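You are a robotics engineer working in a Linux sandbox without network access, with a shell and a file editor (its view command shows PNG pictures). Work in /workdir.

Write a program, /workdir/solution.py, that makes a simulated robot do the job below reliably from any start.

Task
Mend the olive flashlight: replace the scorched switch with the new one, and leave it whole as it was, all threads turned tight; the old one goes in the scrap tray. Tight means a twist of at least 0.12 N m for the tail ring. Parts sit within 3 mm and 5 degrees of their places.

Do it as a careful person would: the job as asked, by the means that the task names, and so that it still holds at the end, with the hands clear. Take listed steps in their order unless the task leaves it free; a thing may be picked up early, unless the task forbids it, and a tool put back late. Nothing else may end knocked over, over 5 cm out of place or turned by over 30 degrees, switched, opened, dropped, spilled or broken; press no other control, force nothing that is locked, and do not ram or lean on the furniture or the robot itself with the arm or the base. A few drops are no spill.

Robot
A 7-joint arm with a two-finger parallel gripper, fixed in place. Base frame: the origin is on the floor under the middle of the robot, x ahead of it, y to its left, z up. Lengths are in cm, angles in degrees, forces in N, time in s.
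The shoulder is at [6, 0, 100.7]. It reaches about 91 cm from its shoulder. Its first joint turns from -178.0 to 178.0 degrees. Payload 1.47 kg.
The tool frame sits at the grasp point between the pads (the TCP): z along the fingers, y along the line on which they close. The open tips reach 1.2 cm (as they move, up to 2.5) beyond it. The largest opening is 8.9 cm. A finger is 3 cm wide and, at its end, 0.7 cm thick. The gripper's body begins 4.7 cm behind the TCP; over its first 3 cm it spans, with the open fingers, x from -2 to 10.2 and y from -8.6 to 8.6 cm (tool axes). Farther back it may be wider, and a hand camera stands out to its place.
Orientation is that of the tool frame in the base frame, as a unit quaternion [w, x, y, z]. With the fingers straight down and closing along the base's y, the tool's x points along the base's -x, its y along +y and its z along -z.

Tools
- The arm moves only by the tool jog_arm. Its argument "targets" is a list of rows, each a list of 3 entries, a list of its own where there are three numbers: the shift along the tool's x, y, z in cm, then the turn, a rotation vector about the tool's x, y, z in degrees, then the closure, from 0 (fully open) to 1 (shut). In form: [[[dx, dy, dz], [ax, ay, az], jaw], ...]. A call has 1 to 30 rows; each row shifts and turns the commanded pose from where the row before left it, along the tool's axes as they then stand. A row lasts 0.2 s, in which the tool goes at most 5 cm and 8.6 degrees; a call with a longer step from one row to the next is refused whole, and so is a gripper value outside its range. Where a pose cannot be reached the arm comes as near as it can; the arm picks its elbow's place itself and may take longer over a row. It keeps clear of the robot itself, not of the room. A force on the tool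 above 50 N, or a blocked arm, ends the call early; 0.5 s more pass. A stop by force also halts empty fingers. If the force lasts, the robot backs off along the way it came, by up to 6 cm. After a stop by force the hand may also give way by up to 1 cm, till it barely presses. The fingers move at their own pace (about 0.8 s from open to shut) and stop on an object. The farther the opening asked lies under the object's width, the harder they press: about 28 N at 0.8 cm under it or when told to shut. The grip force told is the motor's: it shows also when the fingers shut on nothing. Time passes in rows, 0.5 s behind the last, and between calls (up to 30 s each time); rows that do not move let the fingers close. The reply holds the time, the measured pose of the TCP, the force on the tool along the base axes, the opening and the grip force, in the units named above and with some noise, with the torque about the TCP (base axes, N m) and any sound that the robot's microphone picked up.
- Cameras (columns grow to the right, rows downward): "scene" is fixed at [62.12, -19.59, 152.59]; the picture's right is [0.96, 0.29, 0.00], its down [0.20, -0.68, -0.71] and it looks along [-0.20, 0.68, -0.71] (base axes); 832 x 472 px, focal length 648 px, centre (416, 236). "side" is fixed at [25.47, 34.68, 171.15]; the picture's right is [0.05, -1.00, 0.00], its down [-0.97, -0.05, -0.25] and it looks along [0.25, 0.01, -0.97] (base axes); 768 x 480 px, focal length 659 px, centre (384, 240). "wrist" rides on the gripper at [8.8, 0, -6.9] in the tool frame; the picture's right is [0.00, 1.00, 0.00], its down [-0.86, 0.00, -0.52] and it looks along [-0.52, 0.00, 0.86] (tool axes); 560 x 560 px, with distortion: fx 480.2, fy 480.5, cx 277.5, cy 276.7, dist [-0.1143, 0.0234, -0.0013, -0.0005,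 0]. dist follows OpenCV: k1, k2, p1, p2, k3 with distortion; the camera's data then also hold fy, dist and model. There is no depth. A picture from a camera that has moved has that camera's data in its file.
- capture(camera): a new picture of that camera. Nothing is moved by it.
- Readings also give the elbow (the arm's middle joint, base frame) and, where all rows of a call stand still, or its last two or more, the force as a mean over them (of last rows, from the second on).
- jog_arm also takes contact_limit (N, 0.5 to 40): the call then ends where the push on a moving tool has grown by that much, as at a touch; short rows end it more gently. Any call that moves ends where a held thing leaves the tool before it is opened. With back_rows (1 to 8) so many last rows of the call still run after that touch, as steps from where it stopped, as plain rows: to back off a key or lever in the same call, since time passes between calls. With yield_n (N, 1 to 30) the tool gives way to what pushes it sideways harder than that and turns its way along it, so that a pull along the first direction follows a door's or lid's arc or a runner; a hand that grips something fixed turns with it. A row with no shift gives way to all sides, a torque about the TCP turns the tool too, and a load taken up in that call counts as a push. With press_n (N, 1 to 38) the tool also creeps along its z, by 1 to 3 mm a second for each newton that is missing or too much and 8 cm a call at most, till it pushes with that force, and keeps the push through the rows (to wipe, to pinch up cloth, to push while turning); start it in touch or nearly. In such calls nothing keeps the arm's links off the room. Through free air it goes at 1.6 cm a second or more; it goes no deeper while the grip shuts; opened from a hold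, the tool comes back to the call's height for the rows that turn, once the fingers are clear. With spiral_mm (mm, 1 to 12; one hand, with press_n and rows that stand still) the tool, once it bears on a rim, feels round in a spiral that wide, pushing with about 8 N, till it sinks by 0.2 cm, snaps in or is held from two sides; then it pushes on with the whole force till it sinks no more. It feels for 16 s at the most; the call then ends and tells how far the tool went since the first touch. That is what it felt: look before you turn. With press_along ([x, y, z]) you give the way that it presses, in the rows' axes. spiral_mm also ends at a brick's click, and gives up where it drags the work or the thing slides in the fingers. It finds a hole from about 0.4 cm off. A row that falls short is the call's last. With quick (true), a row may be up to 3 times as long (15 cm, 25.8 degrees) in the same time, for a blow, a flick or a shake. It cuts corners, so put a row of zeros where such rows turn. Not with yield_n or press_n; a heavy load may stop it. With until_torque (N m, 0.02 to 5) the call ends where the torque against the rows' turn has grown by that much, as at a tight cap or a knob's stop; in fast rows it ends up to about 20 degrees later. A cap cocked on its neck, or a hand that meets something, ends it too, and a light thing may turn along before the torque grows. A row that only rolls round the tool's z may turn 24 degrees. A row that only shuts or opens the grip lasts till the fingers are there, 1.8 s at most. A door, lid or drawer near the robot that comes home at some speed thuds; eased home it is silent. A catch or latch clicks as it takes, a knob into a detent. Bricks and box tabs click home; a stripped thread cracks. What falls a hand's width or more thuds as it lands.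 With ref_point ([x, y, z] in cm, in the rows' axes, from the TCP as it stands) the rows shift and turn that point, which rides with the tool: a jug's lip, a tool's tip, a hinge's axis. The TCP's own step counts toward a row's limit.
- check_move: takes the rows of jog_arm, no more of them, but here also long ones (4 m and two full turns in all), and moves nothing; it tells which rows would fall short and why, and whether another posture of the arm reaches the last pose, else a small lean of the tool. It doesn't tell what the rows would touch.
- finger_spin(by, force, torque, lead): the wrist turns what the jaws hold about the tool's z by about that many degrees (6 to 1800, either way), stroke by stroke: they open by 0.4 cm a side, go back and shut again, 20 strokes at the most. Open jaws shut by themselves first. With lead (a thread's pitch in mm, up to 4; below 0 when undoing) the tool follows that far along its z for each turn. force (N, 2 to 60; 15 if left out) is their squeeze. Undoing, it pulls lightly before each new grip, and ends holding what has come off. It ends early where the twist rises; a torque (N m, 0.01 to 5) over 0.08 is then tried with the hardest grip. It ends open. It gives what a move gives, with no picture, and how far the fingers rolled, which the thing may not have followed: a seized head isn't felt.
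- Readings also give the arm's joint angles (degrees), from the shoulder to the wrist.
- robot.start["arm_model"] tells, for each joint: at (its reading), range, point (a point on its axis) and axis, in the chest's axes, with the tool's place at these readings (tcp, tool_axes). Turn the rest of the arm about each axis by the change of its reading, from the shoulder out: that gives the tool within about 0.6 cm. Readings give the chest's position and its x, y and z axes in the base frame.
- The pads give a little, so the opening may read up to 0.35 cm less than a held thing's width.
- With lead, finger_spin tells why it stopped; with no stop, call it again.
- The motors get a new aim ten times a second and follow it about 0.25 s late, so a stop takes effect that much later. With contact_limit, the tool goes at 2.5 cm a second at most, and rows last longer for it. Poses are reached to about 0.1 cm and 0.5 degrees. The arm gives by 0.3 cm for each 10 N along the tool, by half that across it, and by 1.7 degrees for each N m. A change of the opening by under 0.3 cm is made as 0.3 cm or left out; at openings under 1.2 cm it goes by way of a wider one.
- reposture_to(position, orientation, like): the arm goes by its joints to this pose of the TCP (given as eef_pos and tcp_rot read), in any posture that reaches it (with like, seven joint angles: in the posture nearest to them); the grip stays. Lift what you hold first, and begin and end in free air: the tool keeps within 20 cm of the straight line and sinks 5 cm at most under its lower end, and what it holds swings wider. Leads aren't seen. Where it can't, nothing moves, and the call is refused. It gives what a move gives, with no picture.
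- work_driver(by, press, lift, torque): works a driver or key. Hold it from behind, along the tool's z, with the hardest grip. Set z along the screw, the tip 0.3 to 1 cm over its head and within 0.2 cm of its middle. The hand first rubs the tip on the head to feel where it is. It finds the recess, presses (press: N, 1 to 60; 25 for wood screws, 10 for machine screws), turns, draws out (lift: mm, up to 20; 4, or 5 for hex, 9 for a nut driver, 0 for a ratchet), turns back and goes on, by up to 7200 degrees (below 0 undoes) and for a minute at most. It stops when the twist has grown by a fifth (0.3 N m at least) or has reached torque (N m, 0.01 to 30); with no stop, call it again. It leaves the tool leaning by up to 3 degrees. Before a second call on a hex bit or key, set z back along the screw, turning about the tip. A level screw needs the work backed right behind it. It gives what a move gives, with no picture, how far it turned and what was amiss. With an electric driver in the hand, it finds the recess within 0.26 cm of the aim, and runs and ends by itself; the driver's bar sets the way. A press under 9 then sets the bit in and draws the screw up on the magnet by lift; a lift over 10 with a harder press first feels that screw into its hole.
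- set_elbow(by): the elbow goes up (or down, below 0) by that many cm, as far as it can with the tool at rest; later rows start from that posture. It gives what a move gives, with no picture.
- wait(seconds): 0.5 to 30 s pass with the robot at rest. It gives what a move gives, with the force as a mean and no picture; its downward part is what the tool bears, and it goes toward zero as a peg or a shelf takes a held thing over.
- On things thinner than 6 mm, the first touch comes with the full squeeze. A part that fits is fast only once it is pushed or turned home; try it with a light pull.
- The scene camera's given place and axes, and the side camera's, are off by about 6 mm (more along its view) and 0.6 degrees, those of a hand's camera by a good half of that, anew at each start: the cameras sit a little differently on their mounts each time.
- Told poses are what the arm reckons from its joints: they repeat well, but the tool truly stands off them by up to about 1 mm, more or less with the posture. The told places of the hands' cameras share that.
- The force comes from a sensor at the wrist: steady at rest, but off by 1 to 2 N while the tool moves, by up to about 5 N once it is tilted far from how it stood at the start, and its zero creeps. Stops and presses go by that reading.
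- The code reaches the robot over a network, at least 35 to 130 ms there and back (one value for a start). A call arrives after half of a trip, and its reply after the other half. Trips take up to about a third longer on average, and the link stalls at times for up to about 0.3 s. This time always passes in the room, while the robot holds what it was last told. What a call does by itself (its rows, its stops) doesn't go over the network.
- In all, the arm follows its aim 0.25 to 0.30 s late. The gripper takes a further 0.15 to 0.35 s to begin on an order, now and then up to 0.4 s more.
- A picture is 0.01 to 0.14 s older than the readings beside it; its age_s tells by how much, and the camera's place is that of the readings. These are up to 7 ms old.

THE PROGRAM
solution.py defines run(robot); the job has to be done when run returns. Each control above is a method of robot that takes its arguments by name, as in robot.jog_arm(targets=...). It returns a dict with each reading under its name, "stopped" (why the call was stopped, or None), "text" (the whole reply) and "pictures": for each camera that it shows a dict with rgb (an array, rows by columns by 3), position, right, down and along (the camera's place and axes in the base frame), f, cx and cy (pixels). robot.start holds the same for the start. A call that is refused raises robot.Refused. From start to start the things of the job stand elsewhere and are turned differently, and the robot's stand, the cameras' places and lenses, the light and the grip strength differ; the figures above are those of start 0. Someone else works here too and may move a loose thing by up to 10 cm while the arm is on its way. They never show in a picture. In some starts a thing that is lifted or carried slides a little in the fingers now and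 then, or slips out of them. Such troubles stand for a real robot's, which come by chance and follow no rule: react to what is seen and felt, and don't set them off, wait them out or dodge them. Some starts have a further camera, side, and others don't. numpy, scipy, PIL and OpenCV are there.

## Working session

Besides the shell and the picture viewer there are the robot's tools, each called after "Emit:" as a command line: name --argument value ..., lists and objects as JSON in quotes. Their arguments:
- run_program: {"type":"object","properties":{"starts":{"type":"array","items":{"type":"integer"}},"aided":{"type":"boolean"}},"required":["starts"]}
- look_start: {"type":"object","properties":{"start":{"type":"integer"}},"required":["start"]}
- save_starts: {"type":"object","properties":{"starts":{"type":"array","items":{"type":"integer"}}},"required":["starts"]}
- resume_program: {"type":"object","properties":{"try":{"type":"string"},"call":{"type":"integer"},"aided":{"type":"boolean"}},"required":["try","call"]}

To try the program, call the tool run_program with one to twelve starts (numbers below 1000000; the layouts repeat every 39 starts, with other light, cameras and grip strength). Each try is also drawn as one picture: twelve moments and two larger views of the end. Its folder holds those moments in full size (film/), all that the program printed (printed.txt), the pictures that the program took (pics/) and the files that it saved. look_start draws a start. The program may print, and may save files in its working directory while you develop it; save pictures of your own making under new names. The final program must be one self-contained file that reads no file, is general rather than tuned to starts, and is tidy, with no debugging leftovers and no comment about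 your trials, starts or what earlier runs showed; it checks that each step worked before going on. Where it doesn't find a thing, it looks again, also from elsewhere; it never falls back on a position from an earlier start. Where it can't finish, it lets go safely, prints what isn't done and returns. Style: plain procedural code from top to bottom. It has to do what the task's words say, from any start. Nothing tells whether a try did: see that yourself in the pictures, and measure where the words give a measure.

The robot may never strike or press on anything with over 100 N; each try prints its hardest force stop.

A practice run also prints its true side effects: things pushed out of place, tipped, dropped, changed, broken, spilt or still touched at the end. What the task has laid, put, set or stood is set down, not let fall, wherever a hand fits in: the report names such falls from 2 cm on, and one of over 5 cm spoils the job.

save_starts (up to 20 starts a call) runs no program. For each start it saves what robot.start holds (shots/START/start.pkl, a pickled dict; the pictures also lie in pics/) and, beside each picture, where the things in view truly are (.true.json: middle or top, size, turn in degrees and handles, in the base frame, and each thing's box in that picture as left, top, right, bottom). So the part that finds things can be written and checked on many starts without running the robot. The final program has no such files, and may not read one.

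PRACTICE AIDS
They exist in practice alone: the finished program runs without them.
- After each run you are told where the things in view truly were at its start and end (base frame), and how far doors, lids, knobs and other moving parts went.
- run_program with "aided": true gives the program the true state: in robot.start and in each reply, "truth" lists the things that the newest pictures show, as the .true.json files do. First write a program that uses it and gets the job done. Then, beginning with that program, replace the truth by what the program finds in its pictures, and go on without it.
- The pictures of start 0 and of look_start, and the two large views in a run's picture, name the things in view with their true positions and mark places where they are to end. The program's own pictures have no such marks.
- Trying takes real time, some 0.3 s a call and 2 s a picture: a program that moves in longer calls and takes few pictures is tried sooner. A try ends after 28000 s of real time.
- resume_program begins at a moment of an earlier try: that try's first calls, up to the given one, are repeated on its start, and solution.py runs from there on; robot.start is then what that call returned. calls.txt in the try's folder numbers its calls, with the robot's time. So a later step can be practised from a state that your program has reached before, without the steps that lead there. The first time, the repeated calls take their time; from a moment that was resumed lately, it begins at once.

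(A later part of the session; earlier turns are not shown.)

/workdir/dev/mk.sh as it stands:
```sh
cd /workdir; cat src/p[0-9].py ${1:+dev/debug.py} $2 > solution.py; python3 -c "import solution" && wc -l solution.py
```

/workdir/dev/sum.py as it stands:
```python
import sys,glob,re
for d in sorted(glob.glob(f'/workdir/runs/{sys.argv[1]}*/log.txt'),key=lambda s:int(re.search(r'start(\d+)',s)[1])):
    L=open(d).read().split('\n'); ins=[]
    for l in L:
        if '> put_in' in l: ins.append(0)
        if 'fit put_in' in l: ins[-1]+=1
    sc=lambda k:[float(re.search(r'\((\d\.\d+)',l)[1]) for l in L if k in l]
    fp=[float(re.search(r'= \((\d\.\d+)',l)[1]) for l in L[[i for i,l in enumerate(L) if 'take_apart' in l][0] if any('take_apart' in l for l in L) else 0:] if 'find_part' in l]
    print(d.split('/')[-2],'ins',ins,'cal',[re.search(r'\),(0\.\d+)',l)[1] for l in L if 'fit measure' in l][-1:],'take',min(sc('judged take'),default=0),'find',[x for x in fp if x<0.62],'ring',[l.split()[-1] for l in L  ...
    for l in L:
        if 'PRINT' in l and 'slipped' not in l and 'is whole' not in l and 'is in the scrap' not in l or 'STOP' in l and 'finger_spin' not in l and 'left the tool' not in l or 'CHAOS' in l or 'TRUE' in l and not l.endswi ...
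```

Emit:
run_program --starts '[213,224,225,226,227,228,229,230,231,232,233,234]'

```text
start 213: the program ran to its end; ended at 556 s after 336 calls; force stops 0; side effects: none; picture: runs/030_start213/film.png
truly, at the start (base frame, cm): new switch middle [45.2, 37.3, 77.7], turned 144.0 degrees; switch boot middle [58.3, 31.5, 90.4], turned -45.0 degrees; tail ring middle [58.3, 31.5, 89.1], turned -45.0 degrees; scrap top [68.1, 18.3, 76.5], turned -10.0 degrees; repair board middle [46.0, 43.2, 76.8], turned -41.0 degrees
truly, at the end (base frame, cm): switch boot middle [58.3, 31.5, 90.4], turned -31.0 degrees; tail ring middle [58.3, 31.5, 89.1], turned 68.0 degrees; scorched switch middle [68.7, 18.6, 77.5], turned -59.0 degrees; scrap top [68.1, 18.3, 76.5], turned -10.0 degrees; alcohol bottle cap middle [82.0, 34.6, 89.4], turned -35.0 degrees; scrap tray middle [68.1, 18.3, 77.3], turned -10.0 degrees; olive flashlight middle [58.3, 31.5, 82.8], turned -44.0 degrees; alcohol bottle middle [82.0, 34.6, 83.0], turned -35.0 degrees; fume fan switch middle [87.2, 33.7, 77.8], turned to -12.0 degrees (shut -12.0, open 12.0); fume fan middle [93.3, 33.9, 84.5], turned -135.0 degrees; lab beaker middle [82.7, 45.3, 80.8], turned -45.0 degrees; repair board middle [46.0, 43.2, 76.8], turned -41.0 degrees; soldering iron cord middle [66.7, 52.6, 76.7]; solder station power switch middle [80.0, 52.6, 79.4], turned to -12.0 degrees (shut -12.0, open 12.0); solder station heat dial middle [77.1, 54.3, 79.5], turned to -120.0 degrees (shut -120.0, open 120.0)
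truly, parts that move: solder station heat dial turns from -120 (shut) to 120 (open) degrees: -120 at the start, -120 to -120 on the way, -120 at the end; solder station power switch turns from -12 (shut) to 12 (open) degrees: -12 at the start, -12 to -12 on the way, -12 at the end; fume fan switch turns from -12 (shut) to 12 (open) degrees: -12 at the start, -12 to -12 on the way, -12 at the end; fume fan rotor turns from 0 (shut) to 360 (open) degrees: 0 at the start, 0 to 0 on the way, 0 at the end; top drawer unit drawer slides from 0 (shut) to 455 (open) mm: 0 at the start, 0 to 0 on the way, 0 at the end

start 224: the program ran to its end; ended at 566 s after 314 calls; force stops 0; side effects: none; picture: runs/030_start224/film.png
truly, at the start (base frame, cm): new switch middle [44.8, 53.0, 77.1], turned 125.0 degrees; switch boot middle [47.7, 35.0, 90.4], turned -45.0 degrees; tail ring middle [47.7, 35.0, 89.1], turned -45.0 degrees; scrap top [56.8, 25.2, 76.5], turned -31.0 degrees; olive flashlight middle [47.7, 35.0, 82.8], turned -45.0 degrees; repair board middle [37.8, 43.1, 76.8], turned -56.0 degrees
truly, at the end (base frame, cm): switch boot middle [47.7, 35.0, 90.4], turned -60.0 degrees; tail ring middle [47.7, 35.0, 89.1], turned -110.0 degrees; scorched switch middle [57.1, 25.8, 77.5], turned -77.0 degrees; scrap top [56.8, 25.2, 76.5], turned -31.0 degrees; alcohol bottle cap middle [71.4, 38.2, 89.4], turned -35.0 degrees; olive flashlight middle [47.7, 35.0, 82.8], turned -45.0 degrees; scrap tray middle [56.8, 25.2, 77.3], turned -31.0 degrees; alcohol bottle middle [71.4, 38.2, 83.0], turned -35.0 degrees; fume fan rotor middle [82.4, 37.8, 86.2], turned to 0.0 degrees (shut 0.0, open 360.0); fume fan switch middle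 [76.5, 37.3, 77.8], turned to -12.0 degrees (shut -12.0, open 12.0); fume fan middle [82.7, 37.5, 84.5], turned -135.0 degrees; lab beaker middle [72.1, 48.8, 80.8], turned -45.0 degrees; repair board middle [37.8, 43.1, 76.8], turned -56.0 degrees; soldering iron cord middle [56.1, 56.2, 76.7]; solder station power switch middle [69.4, 56.2, 79.4], turned to -12.0 degrees (shut -12.0, open 12.0); solder station heat dial middle [66.5, 57.9, 79.5], turned to -120.0 degrees (shut -120.0, open 120.0)
truly, parts that move: fume fan rotor turns from 0 (shut) to 360 (open) degrees: 0 at the start, 0 to 0 on the way, 0 at the end; solder station heat dial turns from -120 (shut) to 120 (open) degrees: -120 at the start, -120 to -120 on the way, -120 at the end; solder station power switch turns from -12 (shut) to 12 (open) degrees: -12 at the start, -12 to -12 on the way, -12 at the end; fume fan switch turns from -12 (shut) to 12 (open) degrees: -12 at the start, -12 to -12 on the way, -12 at the end; top drawer unit drawer slides from 0 (shut) to 455 (open) mm: 0 at the start, 0 to 0 on the way, 0 at the end

start 225: the program ran to its end; ended at 527 s after 321 calls; force stops 0; side effects: none; picture: runs/030_start225/film.png
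truly, at the start (base frame, cm): new switch middle [39.2, 48.1, 77.7], turned 152.0 degrees; switch boot middle [44.2, 38.6, 90.4], turned -45.0 degrees; tail ring middle [44.2, 38.6, 89.1], turned -45.0 degrees; scrap top [54.8, 26.3, 76.5], turned -58.0 degrees; scrap tray middle [54.8, 26.3, 77.3], turned -58.0 degrees; olive flashlight middle [44.2, 38.6, 82.8], turned -45.0 degrees
truly, at the end (base frame, cm): new switch middle [44.2, 38.5, 88.9], turned 140.0 degrees; switch boot middle [44.2, 38.5, 90.4], turned -57.0 degrees; tail ring middle [44.2, 38.6, 89.1], turned 10.0 degrees; scorched switch middle [54.8, 26.6, 77.5], turned -58.0 degrees; scrap top [54.8, 26.3, 76.5], turned -58.0 degrees; alcohol bottle cap middle [67.9, 41.7, 89.4], turned -35.0 degrees; scrap tray middle [54.8, 26.3, 77.3], turned -58.0 degrees; olive flashlight middle [44.2, 38.6, 82.8], turned -44.0 degrees; alcohol bottle middle [67.9, 41.7, 83.0], turned -35.0 degrees; fume fan rotor middle [78.9, 41.3, 86.2], turned to 0.0 degrees (shut 0.0, open 360.0); fume fan middle [79.2, 41.0, 84.5], turned -135.0 degrees; lab beaker middle [68.6, 52.4, 80.8], turned -45.0 degrees; repair board middle [33.6, 48.0, 76.8], turned -51.0 degrees; solder station power switch middle [65.9, 59.7, 79.4], turned to -12.0 degrees (shut -12.0, open 12.0); soldering iron cord middle [52.5, 59.7, 76.7]; solder station heat dial middle [62.9, 61.4, 79.5], turned to -120.0 degrees (shut -120.0, open 120.0)
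truly, parts that move: solder station heat dial turns from -120 (shut) to 120 (open) degrees: -120 at the start, -120 to -120 on the way, -120 at the end; fume fan rotor turns from 0 (shut) to 360 (open) degrees: 0 at the start, 0 to 0 on the way, 0 at the end; solder station power switch turns from -12 (shut) to 12 (open) degrees: -12 at the start, -12 to -12 on the way, -12 at the end; fume fan switch turns from -12 (shut) to 12 (open) degrees: -12 at the start, -12 to -12 on the way, -12 at the end; top drawer unit drawer slides from 0 (shut) to 455 (open) mm: 0 at the start, 0 to 0 on the way, 0 at the end

start 226: the program ran to its end; ended at 564 s after 323 calls; force stops 0; side effects: none; picture: runs/030_start226/film.png
truly, at the start (base frame, cm): new switch middle [58.0, 41.2, 77.1], turned -83.0 degrees; switch boot middle [58.3, 31.5, 90.4], turned -45.0 degrees; tail ring middle [58.3, 31.5, 89.1], turned -45.0 degrees; scrap top [70.2, 22.2, 76.5], turned -12.0 degrees; olive flashlight middle [58.3, 31.5, 82.8], turned -45.0 degrees; repair board middle [49.7, 46.4, 76.8], turned -51.0 degrees; solder spool middle [52.1, 66.8, 78.2], turned -15.0 degrees
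truly, at the end (base frame, cm): switch boot middle [58.3, 31.5, 90.4], turned -45.0 degrees; tail ring middle [58.3, 31.4, 89.1], turned 166.0 degrees; scorched switch middle [70.3, 22.9, 77.5], turned -45.0 degrees; scrap top [70.2, 22.2, 76.5], turned -12.0 degrees; olive flashlight middle [58.3, 31.4, 82.8], turned -45.0 degrees; alcohol bottle cap middle [82.0, 34.6, 89.4], turned -35.0 degrees; scrap tray middle [70.2, 22.2, 77.3], turned -12.0 degrees; alcohol bottle middle [82.0, 34.6, 83.0], turned -35.0 degrees; fume fan switch middle [87.2, 33.7, 77.8], turned to -12.0 degrees (shut -12.0, open 12.0); fume fan middle [93.3, 33.9, 84.5], turned -135.0 degrees; lab beaker middle [82.7, 45.3, 80.8], turned -45.0 degrees; repair board middle [49.7, 46.4, 76.8], turned -51.0 degrees; soldering iron cord middle [66.7, 52.6, 76.7]; solder station power switch middle [80.0, 52.6, 79.4], turned to -12.0 degrees (shut -12.0, open 12.0); solder station heat dial middle [77.1, 54.3, 79.5], turned to -120.0 degrees (shut -120.0, open 120.0)
truly, parts that move: solder station heat dial turns from -120 (shut) to 120 (open) degrees: -120 at the start, -120 to -120 on the way, -120 at the end; fume fan rotor turns from 0 (shut) to 360 (open) degrees: 0 at the start, 0 to 0 on the way, 0 at the end; fume fan switch turns from -12 (shut) to 12 (open) degrees: -12 at the start, -12 to -12 on the way, -12 at the end; solder station power switch turns from -12 (shut) to 12 (open) degrees: -12 at the start, -12 to -12 on the way, -12 at the end; top drawer unit drawer slides from 0 (shut) to 455 (open) mm: 0 at the start, 0 to 0 on the way, 0 at the end

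start 227: the program ran to its end; ended at 519 s after 308 calls; force stops 0; side effects: none; picture: runs/030_start227/film.png
truly, at the start (base frame, cm): new switch middle [52.5, 45.9, 77.1], turned -19.0 degrees; switch boot middle [54.8, 28.0, 90.4], turned -45.0 degrees; tail ring middle [54.8, 28.0, 89.1], turned -45.0 degrees; scrap top [68.1, 23.1, 76.5], turned -46.0 degrees
truly, at the end (base frame, cm): new switch middle [54.8, 28.0, 88.9], turned -38.0 degrees; switch boot middle [54.8, 28.0, 90.4], turned -46.0 degrees; tail ring middle [54.8, 28.0, 89.1], turned 145.0 degrees; scorched switch middle [68.4, 23.5, 77.5], turned -43.0 degrees; scrap top [68.1, 23.1, 76.5], turned -46.0 degrees; alcohol bottle cap middle [78.5, 31.1, 89.4], turned -35.0 degrees; alcohol bottle middle [78.5, 31.1, 83.0], turned -35.0 degrees; olive flashlight middle [54.8, 28.0, 82.8], turned -45.0 degrees; scrap tray middle [68.1, 23.1, 77.3], turned -46.0 degrees; fume fan middle [89.8, 30.4, 84.5], turned -135.0 degrees; lab beaker middle [79.2, 41.8, 80.8], turned -45.0 degrees; solder station power switch middle [76.5, 49.1, 79.4], turned to -12.0 degrees (shut -12.0, open 12.0); solder station heat dial middle [73.5, 50.8, 79.5], turned to -120.0 degrees (shut -120.0, open 120.0); soldering iron cord middle [63.1, 49.1, 76.7]; repair board middle [45.1, 35.1, 76.8], turned -44.0 degrees; solder station middle [77.8, 56.6, 79.5], turned -45.0 degrees
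truly, parts that move: solder station heat dial turns from -120 (shut) to 120 (open) degrees: -120 at the start, -120 to -120 on the way, -120 at the end; fume fan rotor turns from 0 (shut) to 360 (open) degrees: 0 at the start, 0 to 0 on the way, 0 at the end; solder station power switch turns from -12 (shut) to 12 (open) degrees: -12 at the start, -12 to -12 on the way, -12 at the end; top drawer unit drawer slides from 0 (shut) to 455 (open) mm: 0 at the start, 0 to 0 on the way, 0 at the end

start 228: the program ran to its end; ended at 604 s after 368 calls; force stops 0; side effects: none; picture: runs/030_start228/film.png
truly, at the start (base frame, cm): new switch middle [46.7, 60.7, 77.1], turned 137.0 degrees; switch boot middle [51.3, 38.6, 90.4], turned -45.0 degrees; tail ring middle [51.3, 38.6, 89.1], turned -45.0 degrees; scrap top [59.4, 26.0, 76.5], turned -40.0 degrees
truly, at the end (base frame, cm): new switch middle [51.2, 38.5, 88.9], turned 64.0 degrees; switch boot middle [51.3, 38.6, 90.4], turned -53.0 degrees; tail ring middle [51.2, 38.5, 89.1], turned 173.0 degrees; scorched switch middle [59.2, 26.1, 77.5], turned -47.0 degrees; scrap top [59.4, 26.0, 76.5], turned -40.0 degrees; scrap tray middle [59.4, 26.0, 77.3], turned -40.0 degrees; olive flashlight middle [51.2, 38.5, 82.8], turned -44.0 degrees; alcohol bottle cap middle [74.9, 41.7, 89.4], turned -35.0 degrees; alcohol bottle middle [74.9, 41.7, 83.0], turned -35.0 degrees; fume fan rotor middle [86.0, 41.3, 86.2], turned to 0.0 degrees (shut 0.0, open 360.0); fume fan switch middle [80.1, 40.9, 77.8], turned to -12.0 degrees (shut -12.0, open 12.0); fume fan middle [86.3, 41.0, 84.5], turned -135.0 degrees; lab beaker middle [75.6, 52.4, 80.8], turned -45.0 degrees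; repair board middle [39.6, 49.7, 76.8], turned -55.0 degrees; soldering iron cord middle [59.6, 59.7, 76.7]; red plug middle [91.2, 9.2, 74.6], turned -45.0 degrees
truly, parts that move: fume fan rotor turns from 0 (shut) to 360 (open) degrees: 0 at the start, 0 to 0 on the way, 0 at the end; solder station heat dial turns from -120 (shut) to 120 (open) degrees: -120 at the start, -120 to -120 on the way, -120 at the end; solder station power switch turns from -12 (shut) to 12 (open) degrees: -12 at the start, -12 to -12 on the way, -12 at the end; fume fan switch turns from -12 (shut) to 12 (open) degrees: -12 at the start, -12 to -12 on the way, -12 at the end; top drawer unit drawer slides from 0 (shut) to 455 (open) mm: 0 at the start, 0 to 0 on the way, 0 at the end

start 229: the program ran to its end; ended at 645 s after 373 calls; force stops 0; side effects: none; picture: runs/030_start229/film.png
truly, at the start (base frame, cm): new switch middle [54.4, 43.7, 77.7], turned 41.0 degrees; switch boot middle [61.9, 35.0, 90.4], turned -45.0 degrees; tail ring middle [61.9, 35.0, 89.1], turned -45.0 degrees; scrap top [73.7, 22.8, 76.5], turned -21.0 degrees
truly, at the end (base frame, cm): new switch middle [61.8, 35.0, 88.9], turned 30.0 degrees; switch boot middle [61.8, 35.0, 90.4], turned -57.0 degrees; tail ring middle [61.9, 35.0, 89.1], turned 140.0 degrees; scorched switch middle [73.6, 23.0, 77.5], turned -59.0 degrees; scrap top [73.7, 22.8, 76.5], turned -21.0 degrees; scrap tray middle [73.7, 22.8, 77.3], turned -21.0 degrees; olive flashlight middle [61.9, 35.0, 82.8], turned -45.0 degrees; alcohol bottle cap middle [85.5, 38.2, 89.4], turned -35.0 degrees; alcohol bottle middle [85.5, 38.2, 83.0], turned -35.0 degrees; fume fan rotor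 middle [96.6, 37.8, 86.2], turned to 0.0 degrees (shut 0.0, open 360.0); fume fan switch middle [90.7, 37.3, 77.8], turned to -12.0 degrees (shut -12.0, open 12.0); fume fan middle [96.9, 37.5, 84.5], turned -135.0 degrees; lab beaker middle [86.2, 48.8, 80.8], turned -45.0 degrees; repair board middle [55.1, 49.5, 76.8], turned -41.0 degrees; soldering iron cord middle [70.2, 56.2, 76.7]; solder station power switch middle [83.5, 56.2, 79.4], turned to -12.0 degrees (shut -12.0, open 12.0)
truly, parts that move: solder station heat dial turns from -120 (shut) to 120 (open) degrees: -120 at the start, -120 to -120 on the way, -120 at the end; fume fan switch turns from -12 (shut) to 12 (open) degrees: -12 at the start, -12 to -12 on the way, -12 at the end; fume fan rotor turns from 0 (shut) to 360 (open) degrees: 0 at the start, 0 to 0 on the way, 0 at the end; solder station power switch turns from -12 (shut) to 12 (open) degrees: -12 at the start, -12 to -12 on the way, -12 at the end

start 230: the program ran to its end; ended at 535 s after 328 calls; force stops 0; side effects: none; picture: runs/030_start230/film.png
truly, at the start (base frame, cm): new switch middle [47.1, 44.3, 77.1], turned 148.0 degrees; switch boot middle [40.7, 35.0, 90.4], turned -45.0 degrees; tail ring middle [40.7, 35.0, 89.1], turned -45.0 degrees; scrap top [50.8, 22.1, 76.5], turned -72.0 degrees; olive flashlight middle [40.7, 35.0, 82.8], turned -45.0 degrees; repair board middle [32.8, 47.5, 76.8], turned -29.0 degrees
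truly, at the end (base frame, cm): new switch middle [40.7, 35.0, 88.9], turned 142.0 degrees; switch boot middle [40.7, 35.0, 90.4], turned -47.0 degrees; tail ring middle [40.7, 35.0, 89.1], turned 26.0 degrees; scorched switch middle [50.6, 22.3, 77.5], turned -60.0 degrees; scrap top [50.8, 22.1, 76.5], turned -72.0 degrees; scrap tray middle [50.8, 22.1, 77.3], turned -72.0 degrees; alcohol bottle cap middle [64.3, 38.2, 89.4], turned -35.0 degrees; olive flashlight middle [40.7, 35.0, 82.8], turned -46.0 degrees; alcohol bottle middle [64.3, 38.2, 83.0], turned -35.0 degrees; fume fan switch middle [69.5, 37.3, 77.8], turned to -12.0 degrees (shut -12.0, open 12.0); fume fan middle [75.7, 37.5, 84.5], turned -135.0 degrees; lab beaker middle [65.1, 48.8, 80.8], turned -45.0 degrees; repair board middle [32.8, 47.5, 76.8], turned -29.0 degrees; soldering iron cord middle [49.0, 56.1, 76.7]; solder station power switch middle [62.3, 56.1, 79.4], turned to -12.0 degrees (shut -12.0, open 12.0); solder station heat dial middle [59.4, 57.9, 79.5], turned to -120.0 degrees (shut -120.0, open 120.0)
truly, parts that move: fume fan rotor turns from 0 (shut) to 360 (open) degrees: 0 at the start, 0 to 0 on the way, 0 at the end; solder station heat dial turns from -120 (shut) to 120 (open) degrees: -120 at the start, -120 to -120 on the way, -120 at the end; solder station power switch turns from -12 (shut) to 12 (open) degrees: -12 at the start, -12 to -12 on the way, -12 at the end; fume fan switch turns from -12 (shut) to 12 (open) degrees: -12 at the start, -12 to -12 on the way, -12 at the end; top drawer unit drawer slides from 0 (shut) to 455 (open) mm: 0 at the start, 0 to 0 on the way, 0 at the end

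start 231: the program ran to its end; ended at 570 s after 331 calls; force stops 0; side effects: none; picture: runs/030_start231/film.png
truly, at the start (base frame, cm): new switch middle [59.1, 22.0, 77.1], turned 152.0 degrees; switch boot middle [54.8, 35.0, 90.4], turned -45.0 degrees; tail ring middle [54.8, 35.0, 89.1], turned -45.0 degrees; scrap top [69.9, 30.6, 76.5], turned -51.0 degrees; olive flashlight middle [54.8, 35.0, 82.8], turned -45.0 degrees
truly, at the end (base frame, cm): new switch middle [54.8, 35.0, 88.9], turned 162.0 degrees; switch boot middle [54.7, 35.0, 90.4], turned -48.0 degrees; tail ring middle [54.8, 35.0, 89.1], turned -90.0 degrees; scorched switch middle [70.0, 30.6, 77.5], turned -75.0 degrees; scrap top [69.9, 30.6, 76.5], turned -51.0 degrees; alcohol bottle cap middle [78.5, 38.2, 89.4], turned -35.0 degrees; olive flashlight middle [54.8, 35.0, 82.8], turned -44.0 degrees; alcohol bottle middle [78.5, 38.2, 83.0], turned -35.0 degrees; scrap tray middle [69.9, 30.6, 77.3], turned -51.0 degrees; fume fan rotor middle [89.5, 37.8, 86.2], turned to 0.0 degrees (shut 0.0, open 360.0); fume fan middle [89.8, 37.5, 84.5], turned -135.0 degrees; lab beaker middle [79.2, 48.8, 80.8], turned -45.0 degrees; solder station power switch middle [76.5, 56.2, 79.4], turned to -12.0 degrees (shut -12.0, open 12.0); soldering iron cord middle [63.1, 56.2, 76.7]; solder station heat dial middle [73.5, 57.9, 79.5], turned to -120.0 degrees (shut -120.0, open 120.0); repair board middle [44.2, 45.9, 76.8], turned -27.0 degrees
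truly, parts that move: solder station heat dial turns from -120 (shut) to 120 (open) degrees: -120 at the start, -120 to -120 on the way, -120 at the end; solder station power switch turns from -12 (shut) to 12 (open) degrees: -12 at the start, -12 to -12 on the way, -12 at the end; fume fan rotor turns from 0 (shut) to 360 (open) degrees: 0 at the start, 0 to 0 on the way, 0 at the end; top drawer unit drawer slides from 0 (shut) to 455 (open) mm: 0 at the start, 0 to 0 on the way, 0 at the end

start 232: the program ran to its end; ended at 580 s after 338 calls; force stops 0; side effects: none; picture: runs/030_start232/film.png
truly, at the start (base frame, cm): new switch middle [53.6, 44.7, 77.1], turned 79.0 degrees; switch boot middle [51.3, 31.5, 90.4], turned -45.0 degrees; tail ring middle [51.3, 31.5, 89.1], turned -45.0 degrees; scrap top [62.9, 19.3, 76.5], turned -38.0 degrees; olive flashlight middle [51.3, 31.5, 82.8], turned -45.0 degrees; repair board middle [45.1, 41.5, 76.8], turned -56.0 degrees; scrap tray middle [62.9, 19.3, 77.3], turned -38.0 degrees; alcohol bottle cap middle [74.9, 34.7, 89.4], turned -35.0 degrees; alcohol bottle middle [74.9, 34.7, 83.0], turned -35.0 degrees
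truly, at the end (base frame, cm): new switch middle [51.2, 31.5, 88.9], turned 11.0 degrees; switch boot middle [51.2, 31.5, 90.4], turned -40.0 degrees; tail ring middle [51.2, 31.5, 89.1], turned 22.0 degrees; scorched switch middle [63.4, 19.6, 77.5], turned -59.0 degrees; scrap top [62.9, 19.3, 76.5], turned -38.0 degrees; alcohol bottle cap middle [74.9, 34.7, 89.4], turned -35.0 degrees; scrap tray middle [62.9, 19.3, 77.3], turned -38.0 degrees; olive flashlight middle [51.2, 31.5, 82.8], turned -45.0 degrees; alcohol bottle middle [74.9, 34.7, 83.0], turned -35.0 degrees; fume fan rotor middle [86.0, 34.3, 86.2], turned to 0.0 degrees (shut 0.0, open 360.0); fume fan middle [86.3, 34.0, 84.5], turned -135.0 degrees; lab beaker middle [75.6, 45.3, 80.8], turned -45.0 degrees; repair board middle [45.1, 41.5, 76.8], turned -56.0 degrees; solder station power switch middle [72.9, 52.6, 79.4], turned to -12.0 degrees (shut -12.0, open 12.0); soldering iron cord middle [59.6, 52.6, 76.7]; solder station heat dial middle [70.0, 54.4, 79.5], turned to -120.0 degrees (shut -120.0, open 120.0)
truly, parts that move: solder station heat dial turns from -120 (shut) to 120 (open) degrees: -120 at the start, -120 to -120 on the way, -120 at the end; fume fan rotor turns from 0 (shut) to 360 (open) degrees: 0 at the start, 0 to 0 on the way, 0 at the end; solder station power switch turns from -12 (shut) to 12 (open) degrees: -12 at the start, -12 to -12 on the way, -12 at the end; top drawer unit drawer slides from 0 (shut) to 455 (open) mm: 0 at the start, 0 to 0 on the way, 0 at the end

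start 233: the program ran to its end; ended at 610 s after 347 calls; force stops 0; side effects: none; picture: runs/030_start233/film.png
truly, at the start (base frame, cm): new switch middle [48.3, 59.8, 77.1], turned -3.0 degrees; switch boot middle [61.9, 35.0, 90.4], turned -45.0 degrees; tail ring middle [61.9, 35.0, 89.1], turned -45.0 degrees; scrap top [72.6, 25.9, 76.5], turned -37.0 degrees; olive flashlight middle [61.9, 35.0, 82.8], turned -45.0 degrees; repair board middle [48.9, 47.1, 76.8], turned -45.0 degrees
truly, at the end (base frame, cm): new switch middle [61.8, 35.1, 88.9], turned 99.0 degrees; switch boot middle [61.9, 35.1, 90.4], turned -42.0 degrees; tail ring middle [61.9, 35.0, 89.1], turned 167.0 degrees; scorched switch middle [72.8, 26.5, 77.5], turned -119.0 degrees; scrap top [72.6, 25.9, 76.5], turned -37.0 degrees; olive flashlight middle [61.9, 35.0, 82.8], turned -44.0 degrees; scrap tray middle [72.6, 25.9, 77.3], turned -37.0 degrees; alcohol bottle cap middle [85.5, 38.2, 89.4], turned -35.0 degrees; alcohol bottle middle [85.5, 38.2, 83.0], turned -35.0 degrees; fume fan switch middle [90.7, 37.3, 77.8], turned to -12.0 degrees (shut -12.0, open 12.0); fume fan middle [96.9, 37.5, 84.5], turned -135.0 degrees; lab beaker middle [86.2, 48.8, 80.8], turned -45.0 degrees; repair board middle [48.9, 47.1, 76.8], turned -45.0 degrees; soldering iron cord middle [70.2, 56.2, 76.7]; solder station heat dial middle [80.6, 57.9, 79.5], turned to -120.0 degrees (shut -120.0, open 120.0)
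truly, parts that move: solder station heat dial turns from -120 (shut) to 120 (open) degrees: -120 at the start, -120 to -120 on the way, -120 at the end; fume fan switch turns from -12 (shut) to 12 (open) degrees: -12 at the start, -12 to -12 on the way, -12 at the end; fume fan rotor turns from 0 (shut) to 360 (open) degrees: 0 at the start, 0 to 0 on the way, 0 at the end; solder station power switch turns from -12 (shut) to 12 (open) degrees: -12 at the start, -12 to -12 on the way, -12 at the end

start 234: the program ran to its end; ended at 514 s after 306 calls; force stops 0; side effects: none; picture: runs/030_start234/film.png
truly, at the start (base frame, cm): new switch middle [43.6, 49.1, 77.7], turned -76.0 degrees; switch boot middle [51.3, 38.6, 90.4], turned -45.0 degrees; tail ring middle [51.3, 38.6, 89.1], turned -45.0 degrees; scrap top [62.9, 29.8, 76.5], turned -54.0 degrees
truly, at the end (base frame, cm): switch boot middle [51.3, 38.6, 90.4], turned -36.0 degrees; tail ring middle [51.2, 38.6, 89.1], turned -180.0 degrees; scorched switch middle [62.8, 29.9, 77.5], turned -29.0 degrees; scrap top [62.9, 29.8, 76.5], turned -54.0 degrees; alcohol bottle cap middle [74.9, 41.7, 89.4], turned -35.0 degrees; scrap tray middle [62.9, 29.8, 77.3], turned -54.0 degrees; olive flashlight middle [51.2, 38.6, 82.8], turned -44.0 degrees; alcohol bottle middle [74.9, 41.7, 83.0], turned -35.0 degrees; fume fan middle [86.3, 41.0, 84.5], turned -135.0 degrees; lab beaker middle [75.6, 52.4, 80.8], turned -45.0 degrees; repair board middle [46.1, 49.5, 76.8], turned -57.0 degrees; solder station power switch middle [72.9, 59.7, 79.4], turned to -12.0 degrees (shut -12.0, open 12.0); soldering iron cord middle [59.6, 59.7, 76.7]; solder station heat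 dial middle [70.0, 61.4, 79.5], turned to -120.0 degrees (shut -120.0, open 120.0); red plug middle [91.2, 9.2, 74.6], turned -45.0 degrees; solder station middle [74.2, 67.2, 79.5], turned -45.0 degrees
truly, parts that move: fume fan rotor turns from 0 (shut) to 360 (open) degrees: 0 at the start, 0 to 0 on the way, 0 at the end; solder station heat dial turns from -120 (shut) to 120 (open) degrees: -120 at the start, -120 to -120 on the way, -120 at the end; solder station power switch turns from -12 (shut) to 12 (open) degrees: -12 at the start, -12 to -12 on the way, -12 at the end; fume fan switch turns from -12 (shut) to 12 (open) degrees: -12 at the start, -12 to -12 on the way, -12 at the end
```

```bash
cd /workdir && python3 dev/sum.py 030 | cut -c1-150 | uniq -c | head -60
```

```text
      1 030_start213 ins [1, 1, 1, 1] cal ['0.65'] take 0.66 find [] ring ['90.36', '90.36'] rect ['0.69', '0.17', '0.93', '0.99', '0.95', '0.92']
      1       PRINT the fingers missed the new switch
      1 030_start224 ins [1, 1, 1, 1] cal ['0.67'] take 0.63 find [] ring ['90.37', '90.40'] rect ['0.51', '0.18', '0.92', '1.03', '1.06', '1.05']
      1 030_start225 ins [1, 1, 1, 1] cal ['0.64'] take 0.64 find [] ring ['90.45', '90.45'] rect ['0.86', '0.21', '0.71', '0.90', '0.87', '1.07']
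      1 030_start226 ins [1, 1, 1, 1] cal ['0.62'] take 0.69 find [] ring ['90.39', '90.39'] rect ['0.69', '0.31', '0.77', '1.07', '0.99', '0.79']
      1 030_start227 ins [1, 1, 1, 1] cal ['0.65'] take 0.7 find [] ring ['90.45', '90.44'] rect ['0.86', '0.10', '0.21', '0.91', '0.91', '1.09']
      1 030_start228 ins [1, 1, 1, 1] cal ['0.61'] take 0.6 find [] ring ['90.40', '90.40'] rect ['0.51', '0.09', '1.10', '0.11', '0.08', '1.04']
      1       PRINT something is in the fingers' way at the spacer
      1 030_start229 ins [1, 3, 1, 1] cal ['0.60'] take 0.61 find [] ring ['90.36', '90.37'] rect ['0.69', '0.18', '0.86', '0.36', '0.35', '0.81']
      1 030_start230 ins [1, 2, 1, 1] cal ['0.65'] take 0.63 find [] ring ['90.38', '90.38'] rect ['0.69', '0.11', '0.70', '0.09', '0.09', '0.98']
      1 030_start231 ins [1, 1, 1, 1] cal ['0.67'] take 0.05 find [] ring ['90.40', '90.42'] rect ['0.51', '0.14', '0.34', '0.09', '0.64', '0.92']
      1       PRINT the spacer is not where it was seen
      1 030_start232 ins [1, 1, 1, 1] cal ['0.62'] take 0.62 find [] ring ['90.40', '90.39'] rect ['0.51', '0.32', '0.82', '1.09', '1.09', '1.04']
      1 030_start233 ins [1, 1, 1, 1] cal ['0.60'] take 0.66 find [] ring ['90.45', '90.45'] rect ['0.51', '0.25', '0.30', '0.65', '0.85', '0.75']
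      1 030_start234 ins [1, 1, 1, 1] cal ['0.64'] take 0.64 find [] ring ['90.40', '90.41'] rect ['0.51', '0.04', '0.54', '0.19', '0.09', '1.07']
```

```bash
cd /workdir && grep -B9 -A10 "PRINT the fingers missed" runs/030_start213/log.txt | cut -c1-170; echo ======; grep -B9 -A18 "PRINT something" runs/030_start228/log.txt | cut -c1-170; echo =====;  awk '/> put_in new/{f=1} f{print;n++} n>20{exit}' runs/030_start229/log.txt | cut -c1-150
```

```text
   find_part pic28 new switch = (0.80,(new switch,[45.23 37.27 76.68],[0.01 0.02 1.  ]))
  > take pic28 (new switch,[45.23 37.27 76.68],[0.01 0.02 1.  ]) t 269.0 call 180
   steadied pic28 (new switch,[45.23 37.27 76.68],[0.01 0.02 1.  ]) False = (new switch,[45.23 37.29 76.66],[0. 0. 1.])
   cheapest list 2.80 arr = ([45.23 37.29 80.18],z[-0. -0. -1.]y[ 0.71 -0.71  0.  ],0)
   pic29 wrist [45.24 37.31 84.16] op 2.81
   judged take (0.76,(new switch,[45.19 37.37 76.67],[-0.01  0.    1.  ]))
   steadied pic29 (new switch,[45.19 37.37 76.67],[-0.01  0.    1.  ]) False = (new switch,[45.18 37.36 76.66],[-0.  0.  1.])
   settle [45.18 37.36 82.78] z[ 0. -0. -1.]y[ 0.71 -0.71  0.  ] = True at [45.2  37.38 82.75] [-0.2, 0.1, 0.1]
   settle [45.18 37.36 80.18] z[ 0. -0. -1.]y[ 0.71 -0.71  0.  ] = True at [45.16 37.27 80.12] [-0.2, 0.3, 0.3]
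 PRINT the fingers missed the new switch
 > free_hand t 287.9 call 193
 > put_together t 294.8 call 197
  pic30 wrist [58.28 31.54 96.39] op 3.59
  judged in_seat (0.59,(neck,[58.26 31.52 87.86],[0.01 0.01 1.  ]))
  top_of_stack (new switch,spacer,boot,tail ring) = (pic30,(neck,[58.26 31.52 87.86],[0.01 0.01 1.  ]))
  > locate new switch t 297.1 call 200
   cheapest list 3.60 = ([45.23 37.3  96.36],z[ 0.  0. -1.]y[ 0. -1.  0.])
   pic31 wrist [45.27 37.31 96.37] op 3.59
   find_part pic31 new switch = (0.82,(new switch,[45.84 40.3  76.66],[0.   0.01 1.  ]))
  > take pic31 (new switch,[45.84 40.3  76.66],[0.   0.01 1.  ]) t 301.5 call 203
======
   pic36 wrist [42.21 49.34 96.41] op 2.76
   find_part pic36 spacer = (0.87,(spacer,[42.13 49.47 76.62],[-0.    0.01  1.  ]))
  > take pic36 (spacer,[42.13 49.47 76.62],[-0.    0.01  1.  ]) t 344.4 call 247
   steadied pic36 (spacer,[42.13 49.47 76.62],[-0.    0.01  1.  ]) False = (spacer,[42.12 49.48 76.67],[-0.  0.  1.])
   cheapest list 3.60 arr = ([42.12 49.48 79.51],z[ 0. -0. -1.]y[ 0.87  0.5  -0.  ],0)
   pic37 wrist [42.15 49.53 83.52] op 3.56
   judged take (0.85,(spacer,[42.17 49.45 76.66],[0. 0. 1.]))
   steadied pic37 (spacer,[42.17 49.45 76.66],[0. 0. 1.]) False = (spacer,[42.17 49.46 76.67],[0. 0. 1.])
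   settle [42.17 49.46 82.11] z[-0. -0. -1.]y[ 0.87  0.5  -0.  ] = True at [42.17 49.48 82.12] [0.4, 0.2, -0.1]
 PRINT something is in the fingers' way at the spacer
 > free_hand t 355.3 call 254
 > put_together t 361.9 call 258
  pic38 wrist [51.25 38.58 96.41] op 4.6
  judged in_seat (0.69,(new switch,[51.29 38.62 87.89],[0. 0. 1.]))
  top_of_stack (new switch,spacer,boot,tail ring) = (pic38,(new switch,[51.29 38.62 87.89],[0. 0. 1.]))
  is_seated (new switch,[51.29 38.62 87.89],[0. 0. 1.]) = True
  > locate spacer t 364.1 call 261
   cheapest list 4.60 = ([42.13 49.47 96.4 ],z[ 0.  0. -1.]y[ 0.98 -0.17  0.  ])
   pic39 wrist [42.12 49.45 96.38] op 4.6
   find_part pic39 spacer = (0.84,(spacer,[43.88 52.02 76.63],[0.   0.01 1.  ]))
  > take pic39 (spacer,[43.88 52.02 76.63],[0.   0.01 1.  ]) t 368.0 call 264
   steadied pic39 (spacer,[43.88 52.02 76.63],[0.   0.01 1.  ]) False = (spacer,[43.88 52.05 76.67],[0. 0. 1.])
   cheapest list 3.30 arr = ([43.88 52.05 79.51],z[-0. -0. -1.]y[ 0.87  0.5  -0.  ],0)
   pic40 wrist [43.88 52.04 83.52] op 3.28
   judged take (0.78,(spacer,[43.91 52.   76.66],[-0.  0.  1.]))
   steadied pic40 (spacer,[43.91 52.   76.66],[-0.  0.  1.]) False = (spacer,[43.91 52.   76.67],[-0.  0.  1.])
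   settle [43.91 52.   82.11] z[ 0. -0. -1.]y[ 0.87  0.5  -0.  ] = True at [43.83 52.   82.1 ] [0.6, 0.2, -0.1]
   settle [43.91 52.   79.51] z[ 0. -0. -1.]y[ 0.87  0.5  -0.  ] = True at [43.92 52.04 79.51] [0.4, -0.1, 0.0]
=====
  > put_in new switch t 351.3 call 230
   pic34 wrist [61.85 35.1  96.34] op 2.33
   fit put_in ((new switch,[61.91 35.16 87.86],[-0.  0.  1.]),0.70,[])
   foot_in_hand pic34 = [-0.06  0.03  2.84]
   settle [61.84 35.15 93.58] z[-0.  0. -1.]y[ 0.35  0.94 -0.  ] = True at [61.84 35.05 93.68] [0.2, 0.3, 0.1]
   feel [61.84 35.15 92.61] 2.50 = False at [61.86 35.16 92.57] [0.4, 0.0, 0.1]
   feel [61.84 35.15 92.11] 2.50 = True at [61.89 35.19 92.31] [0.0, -0.3, 0.5]
   pic35 wrist [61.86 35.07 96.35] op 2.33
   fit put_in ((new switch,[61.89 35.13 87.86],[-0.  0.  1.]),0.71,[])
   foot_in_hand pic35 = [-0.07  0.02  2.84]
   settle [61.82 35.14 93.58] z[-0.  0. -1.]y[ 0.36  0.93 -0.  ] = True at [61.83 35.07 93.54] [0.2, 0.1, 0.1]
   feel [61.82 35.14 92.61] 2.50 = False at [61.82 35.16 92.63] [0.1, -0.1, 0.1]
   feel [61.82 35.14 92.11] 2.50 = True at [61.88 35.16 92.31] [-0.5, -0.3, 0.3]
   pic36 wrist [61.82 35.07 96.41] op 2.33
   fit put_in ((new switch,[61.9  35.15 87.86],[-0.  0.  1.]),0.71,[])
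   foot_in_hand pic36 = [-0.07  0.04  2.84]
   settle [61.82 35.14 93.58] z[-0.  0. -1.]y[ 0.37  0.93 -0.  ] = True at [61.78 35.16 93.5 ] [-0.3, 0.3, 0.1]
   feel [61.82 35.14 92.61] 2.50 = False at [61.92 35.15 92.54] [0.0, 0.3, 0.2]
   feel [61.82 35.14 92.11] 2.50 = False at [61.84 35.12 92.13] [0.4, 0.0, 0.3]
   feel [61.82 35.14 91.01] 2.50 = True at [61.82 35.11 91.46] [-0.1, 0.0, 0.8]
  > release t 391.0 call 260
```

```bash
cd /workdir && grep -c "slipped" runs/0{14,15,17,20,28,29,30}_*/log.txt | grep -v ":0"; grep -h "SOUND" runs/0{29,30}*/log.txt | cut -c1-100 | head; grep -l "left the tool" runs/0{28,29,30}*/log.txt; cat runs/030_start213/printed.txt | head; ls runs/030_start213
```

```text
runs/015_start38/log.txt:1
runs/017_start12/log.txt:1
runs/017_start58/log.txt:1
calls.txt
film
film.png
log.txt
pics
pics.pkl
printed.txt
solution.py
```

```bash
cd /workdir && sh dev/mk.sh d dev/chaos.py
```

```text
1402 solution.py
```

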